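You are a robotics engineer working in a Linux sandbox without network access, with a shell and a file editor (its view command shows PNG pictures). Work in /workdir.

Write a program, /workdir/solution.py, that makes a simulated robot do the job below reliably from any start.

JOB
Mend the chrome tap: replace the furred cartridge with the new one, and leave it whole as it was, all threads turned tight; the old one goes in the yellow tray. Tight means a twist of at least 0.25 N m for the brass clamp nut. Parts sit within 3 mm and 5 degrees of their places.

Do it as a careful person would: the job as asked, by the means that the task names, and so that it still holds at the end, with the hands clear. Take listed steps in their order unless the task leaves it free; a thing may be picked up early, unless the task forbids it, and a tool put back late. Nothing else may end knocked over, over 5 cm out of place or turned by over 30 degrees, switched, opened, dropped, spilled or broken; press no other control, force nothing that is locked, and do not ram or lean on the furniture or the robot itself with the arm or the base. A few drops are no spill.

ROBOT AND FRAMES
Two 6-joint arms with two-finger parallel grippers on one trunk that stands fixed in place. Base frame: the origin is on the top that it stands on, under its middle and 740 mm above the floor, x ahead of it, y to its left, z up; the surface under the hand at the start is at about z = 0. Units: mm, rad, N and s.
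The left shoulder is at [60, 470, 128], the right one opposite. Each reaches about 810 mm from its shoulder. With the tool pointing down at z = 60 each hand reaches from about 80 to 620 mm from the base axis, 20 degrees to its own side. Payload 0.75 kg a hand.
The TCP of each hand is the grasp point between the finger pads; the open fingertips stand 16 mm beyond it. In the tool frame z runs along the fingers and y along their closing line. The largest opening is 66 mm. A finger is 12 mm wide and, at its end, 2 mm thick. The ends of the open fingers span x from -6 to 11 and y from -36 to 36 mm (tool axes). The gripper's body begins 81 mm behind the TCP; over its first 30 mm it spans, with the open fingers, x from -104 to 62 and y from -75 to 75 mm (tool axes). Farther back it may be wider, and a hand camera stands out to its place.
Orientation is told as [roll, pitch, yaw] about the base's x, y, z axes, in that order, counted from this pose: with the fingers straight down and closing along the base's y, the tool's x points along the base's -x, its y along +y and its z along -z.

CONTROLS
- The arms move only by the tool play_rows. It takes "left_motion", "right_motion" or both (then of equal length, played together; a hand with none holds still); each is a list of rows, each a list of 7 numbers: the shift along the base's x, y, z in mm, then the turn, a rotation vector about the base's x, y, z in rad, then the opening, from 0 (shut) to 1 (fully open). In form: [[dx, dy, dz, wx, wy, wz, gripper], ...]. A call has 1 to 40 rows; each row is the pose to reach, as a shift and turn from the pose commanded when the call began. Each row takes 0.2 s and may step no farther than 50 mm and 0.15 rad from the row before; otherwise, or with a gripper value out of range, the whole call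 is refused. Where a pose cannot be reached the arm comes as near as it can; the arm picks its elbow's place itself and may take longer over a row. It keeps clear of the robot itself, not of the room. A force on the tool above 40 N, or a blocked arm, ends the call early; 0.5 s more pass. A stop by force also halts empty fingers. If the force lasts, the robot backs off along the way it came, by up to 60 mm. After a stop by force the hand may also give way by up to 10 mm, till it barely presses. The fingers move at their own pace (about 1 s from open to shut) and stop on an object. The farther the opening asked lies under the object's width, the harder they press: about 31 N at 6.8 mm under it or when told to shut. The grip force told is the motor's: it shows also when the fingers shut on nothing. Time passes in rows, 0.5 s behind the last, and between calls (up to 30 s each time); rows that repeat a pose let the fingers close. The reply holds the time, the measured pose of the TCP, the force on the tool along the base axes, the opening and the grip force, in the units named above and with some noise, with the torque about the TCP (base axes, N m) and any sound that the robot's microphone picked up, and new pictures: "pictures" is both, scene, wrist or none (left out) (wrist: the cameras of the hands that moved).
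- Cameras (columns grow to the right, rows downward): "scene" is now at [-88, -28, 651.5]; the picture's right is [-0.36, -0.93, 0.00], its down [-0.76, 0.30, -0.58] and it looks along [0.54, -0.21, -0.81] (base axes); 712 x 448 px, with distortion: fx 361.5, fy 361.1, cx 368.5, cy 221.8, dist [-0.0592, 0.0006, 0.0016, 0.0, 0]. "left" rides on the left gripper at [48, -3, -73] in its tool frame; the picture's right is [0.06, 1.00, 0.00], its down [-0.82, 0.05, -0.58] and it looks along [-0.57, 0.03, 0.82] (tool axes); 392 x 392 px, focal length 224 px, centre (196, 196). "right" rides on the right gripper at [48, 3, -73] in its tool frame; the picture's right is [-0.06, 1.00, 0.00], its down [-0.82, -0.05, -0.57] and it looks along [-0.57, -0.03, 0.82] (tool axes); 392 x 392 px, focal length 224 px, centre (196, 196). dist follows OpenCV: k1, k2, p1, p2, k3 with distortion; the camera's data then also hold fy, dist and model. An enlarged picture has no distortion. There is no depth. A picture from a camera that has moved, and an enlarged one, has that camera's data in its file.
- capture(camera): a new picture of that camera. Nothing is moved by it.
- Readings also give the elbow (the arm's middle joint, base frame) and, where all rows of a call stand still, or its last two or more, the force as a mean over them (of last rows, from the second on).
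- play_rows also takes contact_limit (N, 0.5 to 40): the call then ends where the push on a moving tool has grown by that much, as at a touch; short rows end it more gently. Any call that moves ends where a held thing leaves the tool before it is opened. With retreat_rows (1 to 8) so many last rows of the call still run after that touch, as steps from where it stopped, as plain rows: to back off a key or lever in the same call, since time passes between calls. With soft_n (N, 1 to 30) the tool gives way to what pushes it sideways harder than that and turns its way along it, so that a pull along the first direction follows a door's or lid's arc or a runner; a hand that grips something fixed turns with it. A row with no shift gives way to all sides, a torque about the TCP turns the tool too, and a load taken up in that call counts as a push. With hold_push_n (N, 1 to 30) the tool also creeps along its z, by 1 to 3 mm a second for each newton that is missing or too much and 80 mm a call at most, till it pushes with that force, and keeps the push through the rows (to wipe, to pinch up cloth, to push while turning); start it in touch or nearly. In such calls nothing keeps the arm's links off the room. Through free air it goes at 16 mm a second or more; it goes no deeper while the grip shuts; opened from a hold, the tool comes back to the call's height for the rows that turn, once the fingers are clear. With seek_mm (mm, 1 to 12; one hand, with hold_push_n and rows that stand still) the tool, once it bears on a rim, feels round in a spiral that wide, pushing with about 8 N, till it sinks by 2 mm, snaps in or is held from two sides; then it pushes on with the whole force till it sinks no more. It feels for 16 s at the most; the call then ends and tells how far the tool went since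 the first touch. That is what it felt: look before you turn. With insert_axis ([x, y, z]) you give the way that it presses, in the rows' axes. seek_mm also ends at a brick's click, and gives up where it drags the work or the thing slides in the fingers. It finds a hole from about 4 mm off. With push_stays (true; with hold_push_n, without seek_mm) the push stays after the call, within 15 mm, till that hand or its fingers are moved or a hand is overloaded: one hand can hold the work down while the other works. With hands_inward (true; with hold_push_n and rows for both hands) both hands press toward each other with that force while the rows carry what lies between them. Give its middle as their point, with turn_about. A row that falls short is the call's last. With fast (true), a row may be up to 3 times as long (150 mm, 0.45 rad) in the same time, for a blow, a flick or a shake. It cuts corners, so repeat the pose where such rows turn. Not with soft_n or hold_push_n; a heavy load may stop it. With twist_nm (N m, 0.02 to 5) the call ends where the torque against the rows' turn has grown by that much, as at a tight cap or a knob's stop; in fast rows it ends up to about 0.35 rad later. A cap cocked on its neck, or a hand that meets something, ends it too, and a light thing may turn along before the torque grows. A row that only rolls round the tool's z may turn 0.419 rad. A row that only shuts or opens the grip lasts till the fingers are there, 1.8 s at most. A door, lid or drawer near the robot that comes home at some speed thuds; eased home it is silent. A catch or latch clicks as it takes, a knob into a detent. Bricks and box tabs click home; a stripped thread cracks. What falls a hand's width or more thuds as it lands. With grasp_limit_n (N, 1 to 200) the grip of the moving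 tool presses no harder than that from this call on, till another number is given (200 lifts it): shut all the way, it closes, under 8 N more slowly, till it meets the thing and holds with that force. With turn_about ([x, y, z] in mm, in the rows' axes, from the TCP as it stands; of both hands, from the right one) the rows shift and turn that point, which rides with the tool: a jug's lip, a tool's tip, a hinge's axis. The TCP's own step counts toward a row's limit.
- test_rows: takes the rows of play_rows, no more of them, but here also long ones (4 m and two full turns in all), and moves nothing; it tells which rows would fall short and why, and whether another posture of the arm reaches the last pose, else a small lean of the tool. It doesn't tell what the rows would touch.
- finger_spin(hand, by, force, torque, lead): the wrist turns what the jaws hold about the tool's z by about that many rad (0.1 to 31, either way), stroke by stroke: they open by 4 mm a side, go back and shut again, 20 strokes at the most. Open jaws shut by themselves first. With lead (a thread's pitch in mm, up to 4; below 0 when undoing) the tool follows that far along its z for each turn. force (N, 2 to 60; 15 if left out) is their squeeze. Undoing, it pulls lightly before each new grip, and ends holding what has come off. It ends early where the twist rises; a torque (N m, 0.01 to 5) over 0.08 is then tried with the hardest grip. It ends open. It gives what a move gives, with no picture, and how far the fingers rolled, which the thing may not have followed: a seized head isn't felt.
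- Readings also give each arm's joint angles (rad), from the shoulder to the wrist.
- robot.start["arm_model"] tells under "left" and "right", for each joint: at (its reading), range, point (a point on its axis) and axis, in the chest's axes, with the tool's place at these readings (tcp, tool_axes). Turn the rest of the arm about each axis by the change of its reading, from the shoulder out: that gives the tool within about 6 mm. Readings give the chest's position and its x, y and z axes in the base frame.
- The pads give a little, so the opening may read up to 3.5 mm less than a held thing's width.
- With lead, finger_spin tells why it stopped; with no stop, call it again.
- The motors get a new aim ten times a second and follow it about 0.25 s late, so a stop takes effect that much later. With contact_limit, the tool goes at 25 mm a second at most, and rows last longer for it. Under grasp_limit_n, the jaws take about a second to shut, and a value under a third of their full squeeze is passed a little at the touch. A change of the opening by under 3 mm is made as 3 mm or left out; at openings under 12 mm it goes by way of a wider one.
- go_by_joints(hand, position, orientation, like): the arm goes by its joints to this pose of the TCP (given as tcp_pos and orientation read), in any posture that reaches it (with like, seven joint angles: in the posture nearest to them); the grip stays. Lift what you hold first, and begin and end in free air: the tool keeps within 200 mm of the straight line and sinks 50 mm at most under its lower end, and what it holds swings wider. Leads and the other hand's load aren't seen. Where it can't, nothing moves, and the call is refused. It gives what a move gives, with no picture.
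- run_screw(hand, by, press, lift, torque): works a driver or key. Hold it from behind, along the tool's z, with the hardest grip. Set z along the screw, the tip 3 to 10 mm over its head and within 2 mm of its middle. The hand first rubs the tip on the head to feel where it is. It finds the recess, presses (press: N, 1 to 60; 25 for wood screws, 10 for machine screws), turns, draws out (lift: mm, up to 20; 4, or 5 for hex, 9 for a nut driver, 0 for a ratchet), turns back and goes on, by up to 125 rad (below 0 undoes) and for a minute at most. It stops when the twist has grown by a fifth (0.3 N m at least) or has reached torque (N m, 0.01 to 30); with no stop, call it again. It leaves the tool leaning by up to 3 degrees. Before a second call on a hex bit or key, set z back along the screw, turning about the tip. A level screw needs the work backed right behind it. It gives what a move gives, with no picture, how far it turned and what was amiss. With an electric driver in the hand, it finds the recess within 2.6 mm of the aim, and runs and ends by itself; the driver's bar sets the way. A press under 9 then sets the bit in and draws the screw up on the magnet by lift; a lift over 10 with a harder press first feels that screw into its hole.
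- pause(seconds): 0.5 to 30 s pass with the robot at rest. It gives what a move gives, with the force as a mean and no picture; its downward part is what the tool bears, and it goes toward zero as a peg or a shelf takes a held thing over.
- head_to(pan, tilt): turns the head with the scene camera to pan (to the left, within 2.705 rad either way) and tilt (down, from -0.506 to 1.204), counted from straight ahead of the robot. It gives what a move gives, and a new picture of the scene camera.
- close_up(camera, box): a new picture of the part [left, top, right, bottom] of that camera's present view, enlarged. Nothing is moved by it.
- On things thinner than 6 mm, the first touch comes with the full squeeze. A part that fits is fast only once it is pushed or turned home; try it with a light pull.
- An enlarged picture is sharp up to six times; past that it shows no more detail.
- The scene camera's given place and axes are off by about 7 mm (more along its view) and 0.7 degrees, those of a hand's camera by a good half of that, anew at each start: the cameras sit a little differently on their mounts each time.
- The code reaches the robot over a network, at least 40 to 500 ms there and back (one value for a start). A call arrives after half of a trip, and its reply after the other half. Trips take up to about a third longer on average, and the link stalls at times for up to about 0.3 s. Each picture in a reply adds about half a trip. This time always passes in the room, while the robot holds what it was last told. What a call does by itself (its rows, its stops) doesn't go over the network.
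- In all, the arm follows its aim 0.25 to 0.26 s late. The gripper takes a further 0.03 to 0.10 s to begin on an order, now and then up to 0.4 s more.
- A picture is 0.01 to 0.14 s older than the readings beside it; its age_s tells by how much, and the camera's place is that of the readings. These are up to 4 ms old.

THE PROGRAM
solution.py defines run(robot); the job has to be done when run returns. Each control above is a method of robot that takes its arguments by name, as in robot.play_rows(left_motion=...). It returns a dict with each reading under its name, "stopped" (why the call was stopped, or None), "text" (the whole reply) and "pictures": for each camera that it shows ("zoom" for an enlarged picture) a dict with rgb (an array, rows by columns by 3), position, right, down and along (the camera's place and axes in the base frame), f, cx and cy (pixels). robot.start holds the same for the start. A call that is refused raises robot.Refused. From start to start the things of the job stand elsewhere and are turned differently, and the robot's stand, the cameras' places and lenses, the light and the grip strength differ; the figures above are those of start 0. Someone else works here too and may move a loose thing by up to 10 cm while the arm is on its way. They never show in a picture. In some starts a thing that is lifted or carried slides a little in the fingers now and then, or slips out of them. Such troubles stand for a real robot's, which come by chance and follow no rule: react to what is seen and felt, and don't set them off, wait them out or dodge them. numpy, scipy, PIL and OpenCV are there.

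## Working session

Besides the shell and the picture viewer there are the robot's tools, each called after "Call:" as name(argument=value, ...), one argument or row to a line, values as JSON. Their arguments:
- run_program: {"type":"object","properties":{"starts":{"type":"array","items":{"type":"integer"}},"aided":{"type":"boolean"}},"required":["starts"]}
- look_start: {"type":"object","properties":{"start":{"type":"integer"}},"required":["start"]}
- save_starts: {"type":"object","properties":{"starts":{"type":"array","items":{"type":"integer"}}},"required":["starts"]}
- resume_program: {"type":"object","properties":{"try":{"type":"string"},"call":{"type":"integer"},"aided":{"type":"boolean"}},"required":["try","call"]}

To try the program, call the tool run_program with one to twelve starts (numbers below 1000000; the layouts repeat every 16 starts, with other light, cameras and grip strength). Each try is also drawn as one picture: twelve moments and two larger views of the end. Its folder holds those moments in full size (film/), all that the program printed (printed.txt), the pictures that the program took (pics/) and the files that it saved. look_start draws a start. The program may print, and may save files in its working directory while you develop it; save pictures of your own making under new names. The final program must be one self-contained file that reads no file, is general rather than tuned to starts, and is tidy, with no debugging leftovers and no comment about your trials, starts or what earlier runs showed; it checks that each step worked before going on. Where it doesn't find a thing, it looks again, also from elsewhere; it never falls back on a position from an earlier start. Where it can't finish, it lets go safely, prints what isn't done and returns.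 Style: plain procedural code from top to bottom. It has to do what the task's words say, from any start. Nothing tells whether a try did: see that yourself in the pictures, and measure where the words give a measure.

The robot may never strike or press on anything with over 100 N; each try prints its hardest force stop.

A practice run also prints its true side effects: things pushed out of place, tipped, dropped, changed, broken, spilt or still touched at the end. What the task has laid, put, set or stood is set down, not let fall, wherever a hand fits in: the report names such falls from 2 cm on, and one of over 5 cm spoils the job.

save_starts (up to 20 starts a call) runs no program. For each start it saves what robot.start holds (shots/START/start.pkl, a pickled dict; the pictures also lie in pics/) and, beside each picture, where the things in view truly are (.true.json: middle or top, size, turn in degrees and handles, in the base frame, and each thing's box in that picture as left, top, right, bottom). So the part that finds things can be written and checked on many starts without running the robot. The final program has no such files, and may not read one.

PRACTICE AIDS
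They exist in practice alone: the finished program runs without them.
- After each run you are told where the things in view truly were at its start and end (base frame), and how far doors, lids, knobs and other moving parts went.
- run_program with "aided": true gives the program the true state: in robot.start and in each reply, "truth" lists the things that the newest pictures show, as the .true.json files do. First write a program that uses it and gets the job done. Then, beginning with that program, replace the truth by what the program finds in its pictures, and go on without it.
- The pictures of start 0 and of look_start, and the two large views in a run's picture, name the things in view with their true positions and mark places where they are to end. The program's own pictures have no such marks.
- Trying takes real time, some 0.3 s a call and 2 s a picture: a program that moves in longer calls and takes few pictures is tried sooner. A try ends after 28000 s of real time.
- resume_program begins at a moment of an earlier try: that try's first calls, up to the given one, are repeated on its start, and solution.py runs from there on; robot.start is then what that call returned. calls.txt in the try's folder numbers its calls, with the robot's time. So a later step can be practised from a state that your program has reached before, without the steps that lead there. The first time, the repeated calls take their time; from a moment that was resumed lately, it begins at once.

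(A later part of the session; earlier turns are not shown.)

```bash
cd /workdir/dev; cat head.py core.py
```

```text
import cv2
import numpy as np
from scipy.ndimage import map_coordinates
from scipy.optimize import least_squares
from scipy.spatial.transform import Rotation as Rot

DOWN = np.diag([-1., 1., -1.])
TURNING = [0, 1, 3, 4, 5, 6]
FRICTION = np.array([1.5, 12, 7, 4, 5, 3]) / 1000
GIVE = np.array([5, 6.5, 6.5, 30, 19, 30]) / 1000
STRAIGHTEST = .36
VIEW = [49, 0, 343, 294]
STATIONS = dict(
    left=[([-30, 90, 205], -70, 0), ([-10, 75, 200], -125, 0), ([-60, 40, 205], -25, 0), ([-70, 30, 205], 25, 0),
          ([-20, 30, 210], -50, 12), ([-50, 150, 200], -70, 15), ([-10, 150, 110], -90, 5), ([-90, 140, 100], -50, 10)],
    right=[([-60, -110, 200], 60, 0), ([-30, -115, 190], 120, 0), ([-110, -70, 205], 5, 0), ([-50, -120, 200], 65, 15),
           ([-60, -150, 150], 70, 5), ([-120, -110, 140], 40, 0)])


class Trouble(Exception):
    pass


class Slipped(Trouble):
    pass


def rotation(v):
    return cv2.Rodrigues(np.asarray(v, float))[0]


def rotation_vector(R):
    return Rot.from_matrix(R).as_rotvec()


def aimed(p, yaw, tilt=0.):
    """Tool pose at p, turned by yaw about the vertical, the fingers swung forward by tilt (degrees)."""
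    return pose(rotation([0, 0, np.radians(yaw)]) @ rotation([0, -np.radians(tilt), 0]) @ DOWN, p)


def moved(T, shift):
    return pose(T[:3, :3], T[:3, 3] + shift)


def turned(T, angle):
    """T turned about its own z axis (degrees)."""
    return T @ small([0, 0, 0, 0, 0, np.radians(angle)])


def gap(A, B):
    """Shift and rotation vector that lead from pose B to pose A."""
    return np.r_[A[:3, 3] - B[:3, 3], rotation_vector(A[:3, :3] @ B[:3, :3].T)]


def act(job, control, **arguments):
    reply = getattr(job['robot'], control)(**arguments)
    if 'left_tcp_pos' in reply:
        job['now'] = reply
    job['heard'] += ' '.join(text for text in reply['text'].split('\n') if text.startswith('heard'))
    return reply


def read_pose(job, hand):
    now = job['now']
    return pose(Rot.from_euler('xyz', now[hand + '_orientation']).as_matrix() @ DOWN, now[hand + '_tcp_pos'])


def new_arm(job, hand):
    start = job['now']
    model, chest = start['arm_model'][hand], np.array(start['chest position'], float)
    axes = np.array(model['axis'], float)[TURNING]
    return dict(at=np.array(model['at'], float)[TURNING], points=np.array(model['point'], float)[TURNING] + chest,
                axes=axes / np.linalg.norm(axes, axis=1, keepdims=True), range=np.array(model['range'], float)[TURNING],
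                home=pose(Rot.from_matrix(np.array(model['tool_axes']).T).as_matrix(), np.array(model['tcp']) + chest),
                mount=inv(read_pose(job, hand)) @ told_pose(start['pictures'][hand]),
                errors=np.zeros(24), trim=np.eye(4), views=[], grip=1., axis=DOWN[:, 2], load=None)


def chain(arm, q):
    """Tool pose and Jacobian at the joint angles q."""
    T, axes, points = np.eye(4), [], []
    for angle, axis, point in zip(q - arm['at'], arm['axes'], arm['points']):
        axes.append(T[:3, :3] @ axis)
        points.append(apply(T, point))
        R = rotation(axis * angle)
        T = T @ pose(R, point - R @ point)
    T = T @ arm['home']
    return T, np.r_[np.cross(axes, T[:3, 3] - points).T, np.transpose(axes)]


def joints(job, hand):
    """The joint readings, made to agree with the finer reading of the tool's pose."""
    q, weight = np.array(job['now'][hand + '_joint angles'], float)[TURNING], np.repeat([1., 200.], 3)
    T, J = chain(job[hand], q)
    J = J * weight[:, None]
    return q + np.linalg.solve(J.T @ J + 3000 * np.eye(6), J.T @ (gap(read_pose(job, hand), T) * weight))


def bent_tool(job, arm, q, errors):
    """The tool in the tap's frame, given the joints' offsets and sag and the errors of foot and flange."""
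    T, J = chain(arm, q)
    load = -(J[:3] + np.cross(J[3:].T, -110 * T[:3, 2]).T)[2] / 500
    return small(errors[12:18]) @ job['base'] @ chain(arm, q + errors[:6] + errors[6:12] * load)[0] @ small(np.r_[errors[18:21], 0, 0, 0])


def tool_at(job, hand, q):
    return job[hand]['trim'] @ bent_tool(job, job[hand], q, job[hand]['errors'])


def tool(job, hand):
    return tool_at(job, hand, joints(job, hand))


def calibrate(job, hand):
    arm = job[hand]
    spread = np.r_[[.05] * 6, 0.001, .03, .05, .03, .03, .001, 8, 8, 8, .006, .006, .02, .3, .3, .7, .007, .007, .007]

    def camera(errors):
        tips = pose(np.eye(3), [0, 0, 16])
        return tips @ small(np.r_[0, 0, 0, errors[21:]]) @ inv(tips) @ arm['finger_mount']

    def gaps(u):
        errors = u * spread
        return np.r_[np.ravel([gap(bent_tool(job, arm, w['q'], errors) @ camera(errors), w['T']) / np.repeat([.4, .0017], 3) / max(1, w['sigma'] / .15) for w in arm['views']]), u]
    fit = least_squares(gaps, arm['errors'] / spread, loss='soft_l1', f_scale=2., max_nfev=12)
    arm['errors'], arm['trim'] = fit.x * spread, np.eye(4)
    arm['mount'] = camera(arm['errors'])
    return np.sqrt(np.mean(fit.fun[:-24] ** 2))


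def joints_for(job, hand, goal, q=None):
    """Joint angles that bring the true tool to the goal, and what is left over in mm; at the end of its reach the tool leans."""
    arm, weight = job[hand], np.repeat([1., 70.], 3)
    q = joints(job, hand) if q is None else q
    for _ in range(30):
        miss, J = gap(goal, tool_at(job, hand, q)) * weight, chain(arm, q)[1] * weight[:, None]
        step = np.linalg.solve(J.T @ J + 2 * np.eye(6), J.T @ miss)
        if q[2] + step[2] < STRAIGHTEST:
            others, bend = J * (np.arange(6) != 2), STRAIGHTEST - q[2]
            step = np.linalg.solve(others.T @ others + 2 * np.eye(6), others.T @ (miss - J[:, 2] * bend))
            step[2] = bend
        q = np.clip(q + step / max(1, np.abs(step).max() / .4), *arm['range'].T)
        if np.abs(step).max() < 1e-4:
            break
    return q, np.linalg.norm(miss)


def play(job, hand, steps, grip=None, **options):
    arm = job[hand]
    if grip is not None:
        arm['grip'] = float(grip)
    reply = act(job, 'play_rows', **{hand + '_motion': [[float(x) for x in s] + [arm['grip']] for s in steps]}, **options)
    arm['axis'] = read_pose(job, hand)[:3, 2] if 'the measured one' in reply['text'] else rotation(steps[-1][3:]) @ arm['axis']
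    return reply


def ramp(change, pace=25.):
    n = max(1, int(np.ceil(max(np.linalg.norm(change[:3]) / min(pace, 30), np.linalg.norm(change[3:]) / min(.095, pace / 180)))))
    return [change * (i + 1) / n for i in range(n)]


def lag(job, hand, q):
    """How far friction holds each joint behind its aim, as the motors' torques tell."""
    T, J = chain(job[hand], q)
    at_wrist = J[:3] + np.cross(J[3:].T, -199.7 * T[:3, 2]).T
    return -GIVE * (at_wrist.T @ job['now'][hand + '_contact_force'] / 1000 + J[3:].T @ job['now'][hand + '_wrist_torque'])


def go(job, hand, goal, pace=25., grip=None):
    """Move the true tool straight to the goal, each joint's aim leading by what its friction takes."""
    arm, start, q = job[hand], tool(job, hand), joints(job, hand)
    behind = np.clip(lag(job, hand, q), -FRICTION, FRICTION)
    rows, moving, stirred = [], np.zeros(6), np.zeros(6)
    for step in ramp(gap(goal, start), pace):
        on_way, last = pose(rotation(step[3:]) @ start[:3, :3], start[:3, 3] + step[:3]), q
        q, short = joints_for(job, hand, on_way, last)
        if short > 15:
            raise Trouble('the %s hand cannot reach %s' % (hand, on_way[:3, 3].round()))
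        moving = np.clip(moving + (q - last) / .04, -1, 1)
        stirred = np.maximum(stirred, np.abs(moving))
        rows.append(gap(chain(arm, q + FRICTION * moving - stirred * behind)[0], read_pose(job, hand)))
    play(job, hand, rows, grip)


def row_for(job, hand, change):
    """The row that moves the true tool by a small shift and turn."""
    arm, here = job[hand], tool(job, hand)
    q = joints_for(job, hand, pose(rotation(change[3:]) @ here[:3, :3], here[:3, 3] + change[:3]))[0]
    return gap(chain(arm, q)[0], chain(arm, joints(job, hand))[0])


def picture(job, camera, box=None):
    if box is None:
        return act(job, 'capture', camera=camera)['pictures'][camera]
    return act(job, 'close_up', camera=camera, box=[int(round(b)) for b in box])['pictures']['zoom']


def finger_outline(width):
    out = []
    for side in (-1, 1):
        m = np.array([1, side, 1.])
        front, back = np.array([4.8, width / 2, 16]), np.array([-4.8, width / 2 - .1, 16])
        out += [line(front * m, back * m), line((front + [0, 2, 0]) * m, (front + [3.52, 8.41, -16]) * m), line(back * m, (back + [-6.19, 1.67, -16]) * m)]
    return np.vstack(out) + [4.05, 0, -.8, 0, 0, 0]


def find_fingers(job, hand, stations):
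    """Learn where the hand's camera sits from the fingertips in its picture, seen at one of these tool poses."""
    arm = job[hand]
    tries = [(x, y, z, 0, 0, 0) for x in np.arange(-12, 12.1, .75) for y in np.arange(-12, 12.1, .75) for z in range(-12, 13, 3)]
    for station in stations:
        go(job, hand, station, 40)
        views = []
        for opening in (.35, 1.):
            play(job, hand, [np.zeros(6)] * 2, opening)
            pic = picture(job, hand, [88, 68, 304, 284])
            outline = finger_outline(job['now'][hand + '_gripper_width'])
            views.append((pic, lambda v, K=lens(pic), outline=outline: drawn(K, arm['mount'] @ small(v), outline)))
        v, seen = fit_outline(views, [5, 5, 5, .004, .004, .007], tries)
        if seen > .7:
            arm['finger_mount'] = arm['mount'] = arm['mount'] @ small(v)
            return
    raise Trouble('the %s camera does not make out its fingers' % hand)


def on_plane(pic, middle, z, half, res):
    """A camera's picture redrawn on the level plane at z round middle (base frame), lens distortion removed."""
    x, y = np.meshgrid(*[np.arange(-h, h + 1e-6, 1 / res) + m for h, m in zip(half, middle)])
    c = apply(inv(told_pose(pic)), np.stack([x, y, np.full_like(x, z)], -1))
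    px = cv2.projectPoints(c.reshape(-1, 3), np.zeros(3), np.zeros(3), lens(pic), np.array(pic.get('dist', np.zeros(5)), float))[0]
    return sample(pic['rgb'].astype(np.float32), px.reshape(x.shape + (2,)))


def box_round(pic, points, aspect=1.):
    """A box of the given shape in this camera's view that holds these points of its own frame."""
    px = cv2.projectPoints(np.array(points, float), np.zeros(3), np.zeros(3), lens(pic), np.array(pic.get('dist', np.zeros(5)), float))[0][:, 0]
    size = np.array(pic['rgb'].shape[1::-1], float)
    half = np.minimum(max(np.ptp(px[:, 0]) / aspect, np.ptp(px[:, 1])) / 2 * np.array([aspect, 1]), size / 2)
    mid = np.clip((px.min(0) + px.max(0)) / 2, half, size - half)
    return np.r_[mid - half, mid + half]


def find_slab(pic):
    """Middle and turn of the granite slab, told from the teal mat that it stands on."""
    res, middle, half = .5, np.array([330., 0.]), np.array([330., 480.])
    top = cv2.GaussianBlur(on_plane(pic, middle, MAT_Z, half, res), (0, 0), 1)
    green = np.log((top[..., 1] + 3) / (top[..., 0] + 3))
    green = (green - np.median(green[top[..., 1] > 30])) * (top[..., 1] > .8 * top[..., 2]) * (top[..., 1] > 15)
    for share in (.7, .6, .8, .5):
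        teal = (green > share * cv2.blur(green, (120, 70)).max()).astype(np.uint8)
        teal = cv2.morphologyEx(teal, cv2.MORPH_OPEN, np.ones((3, 3), np.uint8))
        for contour in cv2.findContours(teal, cv2.RETR_EXTERNAL, cv2.CHAIN_APPROX_NONE)[0]:
            centre, size, angle = cv2.minAreaRect(contour)
            if abs(max(size) / res - 588) < 30 and abs(min(size) / res - 318) < 25:
                turn = np.radians((angle + 45) % 90 - 45)
                return np.array(centre) / res - half + middle + rotation([0, 0, turn])[:2, :2] @ [40, 0], turn
    return None


def map_slab(job):
    for pan, tilt in ((0, .95), (0, .8), (.3, .95), (-.3, .95)):
        pic = act(job, 'head_to', pan=pan, tilt=tilt)['pictures']['scene']
        found = find_slab(pic)
        if found is None:
            continue
        job['base'] = pose(np.eye(3), np.r_[-found[0], 0])
        job['base'] = small([0, 0, 0, 0, 0, -found[1]]) @ job['base']
        corners = [(x, y, SLAB_Z) for x in (-88, 88) for y in (-113, 113)]
        near = picture(job, 'scene', box_round(pic, apply(inv(job['base'] @ told_pose(pic)), corners), 1.59))
        H, misfit = square_up(near['rgb'], plane_to_pixels(lens(near), job['base'] @ told_pose(near), SLAB_Z))
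        if np.abs(misfit).max() < 2:
            job['slab'] = make_map(near['rgb'], H)
            job['slab'].update(rgb=near['rgb'], H=H)
            job['overview'] = pic
            return
    raise Trouble('the tap was not found')


def survey(job, hand, stations):
    """Learn how the arm truly stands from pictures of the slab, taken at these tool poses."""
    arm = job[hand]
    for station in stations:
        if joints_for(job, hand, station)[1] > 1:
            continue
        go(job, hand, station, 35)
        act(job, 'pause', seconds=.5)
        pic, q = picture(job, hand, VIEW), joints(job, hand)
        view = locate(job['slab'], pic, tool_at(job, hand, q) @ arm['mount'])
        if view is not None:
            arm['views'].append(dict(view, q=q, pic=pic))
            if len(arm['views']) < 3:
                calibrate(job, hand)
    if len(arm['views']) < 4:
        raise Trouble('the %s camera does not make out the slab' % hand)


def refine_map(job, hand):
    arm, slab = job[hand], job['slab']
    for _ in range(2):
        slab['H'] = square_up(slab['rgb'], slab['H'] @ np.linalg.inv(true_shape(arm['views'])))[0]
        slab.update(make_map(slab['rgb'], slab['H']))
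        for view in arm['views']:
            view.update(locate(slab, view['pic'], view['T'], False) or {})


def look(job, hand, box=VIEW):
    """A picture of the hand's camera with its true pose, which is checked against the slab where that shows."""
    act(job, 'pause', seconds=.5)
    arm, pic = job[hand], picture(job, hand, box)
    reckoned = bent_tool(job, arm, joints(job, hand), arm['errors'])
    view = locate(job['slab'], pic, tool(job, hand) @ arm['mount'], False) if box is VIEW else None
    if view is not None and view['sigma'] < (.7 if np.hypot(*reckoned[:2, 3]) < 40 else .3):
        arm['trim'] = small(gap(view['T'] @ inv(reckoned @ arm['mount']), np.eye(4)))
    pic['T'] = tool(job, hand) @ arm['mount']
    return pic


def get_ready(job):
    for hand in ('left', 'right'):
        job[hand] = new_arm(job, hand)
    job['base'] = np.eye(4)
    for hand, side in (('left', 1), ('right', -1)):
        go(job, hand, aimed([210, 320 * side, 280], -45 * side), 30)
    map_slab(job)
    for hand, side in (('left', 1), ('right', -1)):
        find_fingers(job, hand, [aimed([x, 200 * side, 200], yaw * side) for x, yaw in ((-100, -60), (-150, -10), (-60, -90))])
        survey(job, hand, [aimed(*station) for station in STATIONS[hand]])
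        if hand == 'left':
            refine_map(job, hand)
        calibrate(job, hand)
        go(job, hand, rest_pose(hand), 30)
```

```bash
cd /workdir/dev; cat shapes.py parts.py
```

```text
# Each part is told from the middle of its top face: arcs are (radius, height, from, to) in degrees from the
# side that faces the camera, flanks (radius, bottom, top); seat is the top's height on the tap, hold the
# height of the pads' middle, width what the gripper reads on it.
PARTS = dict(
    lever=dict(arcs=[(22.2, 0, -60, 60), (24.25, -2, 0, 360)], dots=[-6.13, 6.13], radius=24, height=26, tint=(.17, 0),
               hold=-3, width=46.7, meets=184, guided=174, seat=165, slack=5),
    shroud=dict(arcs=[(25.25, 0, 0, 360), (9.8, 0, 0, 360)], radius=25, height=38, tint=(.17, 0),
                hold=-14, width=48.7, meets=171, guided=142, seat=139, slack=6),
    nut=dict(arcs=[(21.25, 0, 0, 360), (9.6, 0, 0, 360)], radius=21, height=27, tint=(.37, -.57),
             hold=-5, width=40.3, meets=162, guided=139, seat=133, slack=7),
    ring=dict(arcs=[(16.15, 0, 0, 360), (16.15, -9, -65, 65), (9.6, -1, -70, 70), (9.5, -8, 130, 230)], radius=16, height=9, tint=(1.1, -.17),
              hold=8, width=30., meets=160, guided=147, seat=129, slack=3),
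    cartridge=dict(arcs=[(12.5, -23.3, -100, 100), (12.5, -61, -70, 70), (9, -23.3, -70, 70), (9, -.7, -100, 100)],
                   flanks=[(12.5, -61, -23.3), (9, -23.3, -1)], radius=14, height=65.5, tint=(-.55, .65),
                   hold=-3, width=16.5, meets=179, guided=168, seat=143.5, slack=9),
    stem=dict(arcs=[(12.5, -23.3, -90, 90), (9, -23.3, -70, 70), (9, -.7, -110, 110)], boxes=[(4.2, 4.2, 13.8)], seat=143.5),
    tray=dict(boxes=[(45, 55, 0), (40, 50, 0)], radius=48, height=30, tint=(.45, -1.)))


def outline_of(part, P, eye):
    """The edges that a part at the pose P shows to an eye."""
    x, y, _ = apply(inv(P), eye)
    round_edges = [circle(r, z, a, b, int(np.clip(r * (b - a) / 100, 16, 70))) for r, z, a, b in part.get('arcs', [])]
    for r, low, high in part.get('flanks', []):
        a = np.arccos(r / max(r, np.hypot(x, y)))
        round_edges += [line([r * np.cos(a), side * r * np.sin(a), low], [r * np.cos(a), side * r * np.sin(a), high], int((high - low) / 2)) for side in (-1, 1)]
    fixed = [circle(3, 0, n=20) + [0, y, 0, 0, 0, 0] for y in part.get('dots', [])]
    for a, b, z in part.get('boxes', []):
        corners = [(a, b, z), (-a, b, z), (-a, -b, z), (a, -b, z)]
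        fixed += [line(corners[i - 1], corners[i]) for i in range(4)]
    facing = P @ small([0, 0, 0, 0, 0, np.arctan2(y, x)])
    return np.vstack([np.c_[apply(Q, edge[:, :3]), edge[:, 3:] @ Q[:3, :3].T] for Q, edges in ((facing, round_edges), (P, fixed)) for edge in edges])


def grid(reach, step):
    axes = [np.arange(-np.ceil(r / step), np.ceil(r / step) + 1) * step for r in reach]
    return np.stack(np.meshgrid(*axes), -1).reshape(-1, len(reach))


def scan(pic, slope, outline, shifts):
    """How well an outline lies on the picture's edges at each of these shifts."""
    scores = []
    for some in np.array_split(shifts, len(shifts) // 2000 + 1):
        px, normal = drawn(lens(pic), pic['T'], outline + np.c_[some, 0 * some][:, None])
        scores.append(np.minimum(edge_strength(slope, px, normal) / .25, 1).mean(1))
    return np.concatenate(scores)


def fit_part(pic, part, guess, reach, turn=(0, 0, 0), turns=(0,)):
    """The pose of a part near the guess, and the share of its outline that was seen.

    It is sought within reach (mm along its own axes) and at each of the turns; turn tells how freely it may then lean and turn.
    """
    K, eye = lens(pic), pic['T'][:3, 3]
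    scale = K[0, 0] / np.linalg.norm(guess[:3, 3] - eye)
    wide = np.array(reach) * (np.array(reach) > 1)
    step = max(2.5 / scale, (np.prod(2 * wide[wide > 0]) * len(turns) / 20000) ** (1 / (wide > 0).sum()))
    shifts, slope = grid(wide, step) @ guess[:3, :3].T, slopes(pic, .8 * step * scale)
    scores = np.array([scan(pic, slope, outline_of(part, turned(guess, a), eye), shifts) for a in turns])
    i, j = np.unravel_index(np.argmax(scores), scores.shape)

    def placed(v):
        return turned(moved(guess, shifts[j]) @ small(np.r_[v[:5], 0]), turns[i] + np.degrees(v[5]))
    spread = np.maximum(np.r_[np.minimum(reach, 5), turn], [1e-3] * 3 + [1e-5] * 3)
    v, seen = fit_outline([(pic, lambda v: drawn(K, pic['T'], outline_of(part, placed(v), eye)))], spread, reaches=(4, 3, 2))
    return placed(v), seen


def colours_at(pic, P, points):
    return sample(cv2.blur(pic['rgb'].astype(np.float32), (5, 5)), project(lens(pic), pic['T'], apply(P, points)))


def colour_match(pic, name):
    """For places on and round the mat (x, y), how well a patch of the part's colour and size shows there."""
    part, middle, half = PARTS[name], np.array([-40., 0.]), np.array([230., 380.])
    z = MAT_Z + (25 if name == 'cartridge' else part['height'])
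    top = top_view(pic['rgb'], plane_to_pixels(lens(pic), moved(pic['T'], np.r_[-middle, 0]), z), half, .5)
    colour, shown = np.log((top[..., ::2] + 8) / (top[..., 1:2] + 8)), top.max(2) > 0
    y, x = np.mgrid[:len(top), :top.shape[1]] * 2 - half[::-1, None, None]
    on_mat = colour[shown & (np.abs(x) < 150) & (np.abs(y) < 280)]
    mat = np.median(on_mat[on_mat[:, 0] <= np.median(on_mat[:, 0])], 0) if len(on_mat) else 0
    like = shown * np.clip(1.3 - 1.7 * np.linalg.norm(colour - mat - part['tint'], axis=2) / np.linalg.norm(part['tint']), 0, 1)
    r = np.hypot(*np.mgrid[-32:33, -32:33]) * 2 - part['radius']
    inside, outside = r < 0, (r > 5) & (r < 15)
    return np.stack([x, y], -1) + middle, cv2.filter2D(like.astype(np.float32), -1, inside / inside.sum() - outside / outside.sum())


def colour_spots(pic, name):
    """The places where the part may be, by its colour, the likeliest first."""
    places, score = colour_match(pic, name)
    spots = []
    while len(spots) < 4 and score.max() > .15:
        spots.append(places[np.unravel_index(np.argmax(score), score.shape)])
        score[np.linalg.norm(places - spots[-1], axis=2) < 1.6 * PARTS[name]['radius']] = 0
    return spots
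PADS = 4.
YAW = -35.
STEM_TOP = 158.
THREAD_START = 137.5
PITCH = 1.5
TIGHT = .4
BESIDE = (-30, 110)
PLACES = [(-95, 235), (0, 235), (-50, 150), (35, 145), (75, 230), (-135, 140)]
SLANT = dict(left=0., right=28.)
AWAY = dict(left=np.array([-30., 40., 30.]), right=np.array([-25., -40., 20.]))


def rest_pose(hand):
    return aimed([-130, 230, 220], -45) if hand == 'left' else aimed([-130, -330, 230], 30)


def upright(xy, z, turn=0.):
    return pose(rotation([0, 0, np.radians(turn)]), [xy[0], xy[1], z])


def at_height(T, z):
    return moved(T, [0, 0, z - T[2, 3]])


def heading(T):
    return np.degrees(np.arctan2(-T[0, 1], T[1, 1]))


def over(xy, z, yaw, tilt=0.):
    """Tool pose that has the middle of the pads over xy."""
    return aimed([xy[0], xy[1], z], yaw, tilt) @ pose(np.eye(3), [-PADS, 0, 0])


def holding(name, P, yaw, tilt=0.):
    """The tool pose that grips the part standing at P."""
    return over(P[:2, 3], P[2, 3] + PARTS[name]['hold'], yaw, tilt)


def grip(job, hand, opening):
    if opening:
        job[hand]['load'] = None
    play(job, hand, [np.zeros(6)], opening)
    return job['now'][hand + '_gripper_width']


def settle(job, hand, goal, within=1.5):
    for _ in range(4):
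        miss = gap(goal, tool(job, hand))
        if np.linalg.norm(miss[:2]) < within and abs(miss[2]) < 1.7 * within and np.linalg.norm(miss[3:]) < .025:
            return
        go(job, hand, goal)


def approach(job, hand, goal, step=14.):
    """Go straight up or down to the goal in short legs, righting the course after each."""
    for _ in range(3 + int(abs(tool(job, hand)[2, 3] - goal[2, 3]) / step)):
        rest = tool(job, hand)[2, 3] - goal[2, 3]
        if abs(rest) < 4:
            return
        go(job, hand, moved(goal, [0, 0, rest * (1 - 1 / np.ceil(abs(rest) / step))]), 7)


def creep(job, hand, goal, step=2.5):
    """Go straight up or down to the goal in small steps, righting the course at each; false if something is in the way."""
    way, least, idle = np.sign(gap(goal, tool(job, hand))[2]), np.inf, 0
    while True:
        miss = gap(goal, tool(job, hand))
        rest, resisted = way * miss[2], -way * job['now'][hand + '_contact_force'][2] > 8.5 + way
        least, idle = (rest, 0) if rest < least - 1 else (least, idle + 1)
        if rest < (4 if resisted else 1) or idle > (1 if resisted else 7):
            return rest < 4
        stride = min(step, rest + 1.5) * np.clip(1.8 - 2 * np.hypot(*miss[:2]) / step, .4, 1)
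        play(job, hand, [row_for(job, hand, np.r_[.7 * np.clip(miss[:2], -3, 3), way * stride, np.clip(.4 * miss[3:], -.02, .02)])])


def push_down(job, hand, force, rows=10, **options):
    down = row_for(job, hand, np.array([0, 0, -10., 0, 0, 0]))[:3]
    play(job, hand, [np.zeros(6)] * rows, hold_push_n=force, insert_axis=(down / np.linalg.norm(down)).tolist(), **options)


def roll(job, angle, pitch=0., pace=.4, **options):
    """Roll the left hand about its own axis, or the held part's, anticlockwise from above and along a thread of this pitch."""
    up, n = -job['left']['axis'], int(np.ceil(abs(angle) / pace))
    if job['left']['grip'] == 0:
        options['turn_about'] = (PADS * read_pose(job, 'left')[:3, 0]).tolist()
    return play(job, 'left', [np.r_[up * pitch / (2 * np.pi), up] * angle * (i + 1) / n for i in range(n)], **options)['stopped'] or ''


def wind_to(job, angle):
    """Roll the open left hand till its last joint reads angle; a wobble on the way shows where that joint's axis lies."""
    arm, whole = job['left'], angle - joints(job, 'left')[5]
    legs = int(np.ceil(abs(whole) / 3.2))
    for _ in range(legs):
        before = read_pose(job, 'left')[:3, 2]
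        roll(job, whole / legs)
        wobble = read_pose(job, 'left')[:3, 2] - before
        if np.linalg.norm(wobble) > .025 and abs(whole) > 1.5:
            R = rotation(-arm['axis'] * whole / legs)
            axis = arm['axis'] + R @ np.linalg.pinv(R - np.eye(3), 1e-3) @ wobble
            arm['axis'] = axis / np.linalg.norm(axis)


def take_hold(job, hand, name, P):
    """Shut the fingers on the part that stands at P; true if they have it."""
    arm = job[hand]
    width = grip(job, hand, 0)
    T = tool(job, hand)
    arm['load'], arm['held'] = name, inv(T) @ upright(P[:2, 3], P[2, 3], heading(P if name == 'lever' else T))
    arm['held'][1, 3] = 0
    job['places'].pop(name, None)
    return abs(width - PARTS[name]['width']) < 3


def part_at(job, hand):
    return tool(job, hand) @ job[hand]['held']


def check_hold(job, hand):
    name = job[hand]['load']
    if 'left the tool' in job['now']['text'] or job['now'][hand + '_gripper_width'] < PARTS[name]['width'] - 6:
        job['places'][name] = part_at(job, hand)
        raise Slipped('the %s slipped out of the fingers' % name)


def see_held(job, hand):
    """Measure how the part lies in the fingers."""
    check_hold(job, hand)
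    arm = job[hand]
    pic, part = look(job, hand), PARTS[arm['load']]
    turn = np.degrees(np.arctan2(*arm['held'][1, :2]))
    guess, freedom = turned(part_at(job, hand), -turn), (.02, .1, .1 * ('dots' in part))
    fits = [fit_part(pic, part, guess, (10, 2, 10), freedom, [turn])]
    if fits[0][1] < .7:
        fits += [fit_part(pic, part, guess @ small([0, 0, 0, 0, lean, 0]), (12, 2, 14), freedom, [turn]) for lean in (-.15, .15, -.3, .3)]
    P, seen = max(fits, key=lambda fit: fit[1])
    if seen > .55:
        arm['held'] = inv(tool(job, hand)) @ P
    return pic


def carrying(job, hand, P):
    """The tool pose that has the held part at P."""
    return P @ inv(job[hand]['held'])


def carry(job, hand, P, pace=25.):
    go(job, hand, carrying(job, hand, P), pace)
    check_hold(job, hand)


def lift_clear(job, hand):
    """Lift the held part straight up till it is clear of the tap."""
    name, start = job[hand]['load'], tool(job, hand)
    part = PARTS[name]
    clear = part['meets'] + 15 if name == 'cartridge' else STEM_TOP + part['height'] + 12
    for _ in range(3):
        offset = tool(job, hand)[2, 3] - part_at(job, hand)[2, 3]
        if part_at(job, hand)[2, 3] < part['meets'] - 3:
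            creep(job, hand, at_height(start, part['meets'] + offset), 5)
        if part_at(job, hand)[2, 3] < clear:
            approach(job, hand, at_height(start, clear + offset))
        see_held(job, hand)
        if part_at(job, hand)[2, 3] > clear - 6:
            return
    raise Slipped('the %s does not lift off' % name)


def push_home(job, hand, turn):
    """Lower the held part over the tap's axis till it is on its seat, or nearly; false if it will not go."""
    part, tilt = PARTS[job[hand]['load']], job[hand]['held'][0, 2]
    for offset, feel in (((0, 0), True), ((-.7, -.6), False), ((.6, -.7), True), ((-.6, .7), False), ((.7, .6), True), ((0, 0), False)):
        xy = job['axis'] + offset
        carry(job, hand, upright(xy, part['meets'] + 16, turn), 7)
        see_held(job, hand)
        if creep(job, hand, carrying(job, hand, upright(xy, part['guided'], turn))):
            push_down(job, hand, 8)
        elif feel:
            push_down(job, hand, 8, 3, seek_mm=3)
        see_held(job, hand)
        if part['seat'] + part['slack'] < part_at(job, hand)[2, 3] < part['guided'] - 3:
            creep(job, hand, carrying(job, hand, upright(job['axis'], part['seat'] + part['slack'] - 3, turn)))
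            see_held(job, hand)
        P = part_at(job, hand)
        if P[2, 3] < part['seat'] + part['slack'] and P[2, 2] > .99:
            return True
        approach(job, hand, moved(tool(job, hand), [0, 0, part['meets'] + 14 - P[2, 3]]))
        if abs(job[hand]['held'][0, 2] - tilt) > .14:
            break
    return False


def let_go(job, hand):
    """Open the hand and raise it; fingers that are shut on nothing rise first."""
    if job['now'][hand + '_gripper_width'] > 5:
        grip(job, hand, 1)
    approach(job, hand, at_height(tool(job, hand), max(190, tool(job, hand)[2, 3])), 25)
    if job[hand]['grip'] < 1:
        grip(job, hand, 1)
    if hand == 'left' and abs(joints(job, hand)[5] - .4) > 1.5:
        wind_to(job, .4)


def come_near_tap(job):
    go(job, 'left', moved(over(job['axis'], 190, YAW), AWAY['left']), 30, 1.)


def leave_tap(job, hand):
    go(job, hand, moved(tool(job, hand), AWAY[hand]), 12)


def withdraw(job, hand):
    """Take the hand up and away to its place of rest."""
    here = tool(job, hand)
    if np.linalg.norm(gap(rest_pose(hand), here)[:3]) < 30:
        return
    if here[2, 3] < 185:
        approach(job, hand, at_height(here, 190), 25 if np.hypot(*here[:2, 3]) < 90 else 200)
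    if np.hypot(*here[:2, 3]) < 40:
        leave_tap(job, hand)
    go(job, hand, rest_pose(hand), 30)


def see_on_tap(job, name, rise):
    """The pose of a part on the tap, at most rise above its seat; None if it is not made out from any of three sides."""
    guess = upright(job['axis'], PARTS[name]['seat'] + .4 * rise)
    for yaw in (YAW, YAW - 25, YAW + 25):
        go(job, 'left', over(job['axis'], 190, yaw), 20, 1.)
        P, seen = fit_part(look(job, 'left'), PARTS[name], guess, (3, 3, .6 * rise), (0, 0, .1 * (name == 'lever')))
        if seen > .65:
            return P
    return None


def see_stem(job):
    """The pose of the cartridge in the tap, its y axis along the dark bar on its neck; None if it isn't made out."""
    wide = look(job, 'left')
    guess = upright(job['axis'], 146)
    middle = project(lens(wide), wide['T'], guess[:3, 3]) * 294 / 392 + VIEW[:2]
    pic = look(job, 'left', np.r_[middle - 65, middle + 65])
    P, seen = fit_part(pic, PARTS['stem'], guess, (4, 4, 3), (.01, .01, .05), range(0, 90, 6))
    eye = apply(inv(P), pic['T'][:3, 3])
    along_y, along_x = colours_at(pic, P, [(0, 6.3 * np.sign(eye[1]), 0), (6.3 * np.sign(eye[0]), 0, 0)]).sum(1)
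    return turned(P, 90 * (along_x < along_y)) if seen > .65 else None


def see_on_mat(job, hand, name, xy, reach):
    pic, part = look(job, hand), PARTS[name]
    P, seen = fit_part(pic, part, upright(xy, MAT_Z + part['height']), (reach, reach, 0))
    if name == 'lever':
        P, seen = fit_part(pic, part, P, (2, 2, 0), (0, 0, .1), range(0, 180, 10))
        dots = colours_at(pic, P, [(0, y, 0) for y in part['dots']])
        P = turned(P, 180 * (dots[0, 0] > dots[1, 0]))
    places, score = colour_match(pic, name)
    tinted = score[np.linalg.norm(places - P[:2, 3], axis=2) < 20].max(initial=0) > .1
    expected = np.linalg.norm(P[:2, 3] - xy) < 2
    return P if seen > (.9 if not tinted else .45 if expected else .65) else None


def scene_view(job):
    """An enlarged picture of the mat from the scene camera, with the hands out of the way."""
    withdraw(job, 'left')
    withdraw(job, 'right')
    corners = [(x, y, z) for x in (-240, 140) for y in (-340, 340) for z in (0, 60)]
    pic = picture(job, 'scene', box_round(job['overview'], apply(inv(job['base'] @ told_pose(job['overview'])), corners), 1.59))
    pic['T'] = job['base'] @ told_pose(pic)
    return pic


def bearing(job, hand, xy):
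    """The direction from the hand's shoulder to a place, in degrees."""
    x, y = np.array(xy) - apply(job['base'], job[hand]['points'][0])[:2]
    return np.degrees(np.arctan2(y, x))


def obstacles(job, name):
    """Points on the tops of the tap, its slab, the leaflet and the other parts that lie about."""
    points = [circle(25, 165), line((0, 10, 106), (-170, 10, 106)), line((0, -10, 106), (-170, -10, 106))]
    points += [line((-75, y, 33), (75, y, 33), 20) for y in (-98, 98)] + [line((134 + .7 * z, -200, z), (134 + .7 * z, 200, z), 30) for z in (20, 70, 120)]
    points = [p[:, :3] for p in points]
    for other, P in job['places'].items():
        if other != name:
            points.append(apply(P, circle(PARTS[other]['radius'], 0)[:, :3]))
        if other == 'lever':
            points.append(apply(P, np.vstack([line((-28, y, 0), (-95, y, 0)) for y in (-7, 7)])[:, :3]))
    return np.vstack(points)


def clear_yaw(job, hand, name, P):
    """A yaw, as near the usual one as may be, at which the open hand gets down round the part at P."""
    usual = bearing(job, hand, P[:2, 3]) if hand == 'right' else YAW + heading(P) * (name == 'lever')
    points, levels, half = obstacles(job, name), [-81, -60, 15], min(33, PARTS[name]['width'] / 2 + 10)

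    def merit(change):
        goal = holding(name, P, usual + change, SLANT[hand])
        x, y, z = apply(inv(goal), points).T
        room = np.max([z - 15, np.abs(y) - np.interp(z, levels, [75, half + 41, half + 2]),
                       x - np.interp(z, levels, [62, 40, 9]), np.interp(z, levels, [-104, -30, -1]) - x], 0)
        return min(room.min(), 7) - abs(change) / 100 - joints_for(job, hand, goal)[1]
    return usual + max((0, -15, 15, 55, 70, 85) if name == 'lever' else range(-90, 91, 15), key=merit)


def inspect(job, hand, name, xy):
    """Look at a place on the mat from above; the part's pose if it is there."""
    above = holding(name, upright(xy, MAT_Z + PARTS[name]['height']), YAW if hand == 'left' else bearing(job, hand, xy), SLANT[hand])
    if joints_for(job, hand, at_height(above, 130))[1] > 5:
        return None
    here = tool(job, hand)
    if here[2, 3] < 110:
        go(job, hand, at_height(here, 130), 25)
    if here[2, 3] > 150 or abs(xy[1]) < 100:
        go(job, hand, at_height(above, 170 if abs(xy[1]) > 100 else 200), 30, 1.)
    go(job, hand, at_height(above, 125 if abs(xy[1]) > 70 else 190), 25, 1.)
    return see_on_mat(job, hand, name, xy, 30)


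def find(job, hand, name):
    """The pose of a loose part: where it last was, or else where the scene camera or the hand's own shows its colour."""
    last = job['places'][name][:2, 3] if name in job['places'] else None
    P = None if last is None else inspect(job, hand, name, last)
    side = 1 if hand == 'left' else -1
    for station in (None, (-20, 190 * side), (-130, 190 * side)):
        if P is not None:
            break
        if station is None:
            pic = scene_view(job)
        else:
            withdraw(job, hand)
            go(job, hand, over(station, 215, -45 * side), 30)
            pic = look(job, hand, None)
        for xy in colour_spots(pic, name):
            if P is None and all(np.linalg.norm(Q[:2, 3] - xy) > 25 for other, Q in job['places'].items() if other != name):
                P = inspect(job, hand, name, xy)
    if P is None:
        raise Trouble('the %s was not found' % name)
    job['places'][name] = P
    return P


def fetch(job, hand, name):
    """Find a loose part and lift it."""
    for _ in range(5):
        P = find(job, hand, name)
        yaw = clear_yaw(job, hand, name, P)
        if abs(yaw - heading(tool(job, hand))) > 20:
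            go(job, hand, at_height(holding(name, P, yaw, SLANT[hand]), tool(job, hand)[2, 3]))
        go(job, hand, moved(holding(name, P, yaw, SLANT[hand]), [0, 0, 40]), 15, 1.)
        P = see_on_mat(job, hand, name, P[:2, 3], 10)
        if P is None:
            continue
        if name in ('ring', 'nut'):
            grip(job, hand, (PARTS[name]['width'] + 20) / 66)
        approach(job, hand, holding(name, P, yaw, SLANT[hand]))
        settle(job, hand, holding(name, P, yaw, SLANT[hand]), 1.3)
        if take_hold(job, hand, name, P):
            go(job, hand, moved(tool(job, hand), [0, 0, 50]), 12)
            see_held(job, hand)
            return
        job['places'][name] = P
        grip(job, hand, (PARTS[name]['width'] + 18) / 67)
    raise Trouble('the fingers do not get hold of the ' + name)
```

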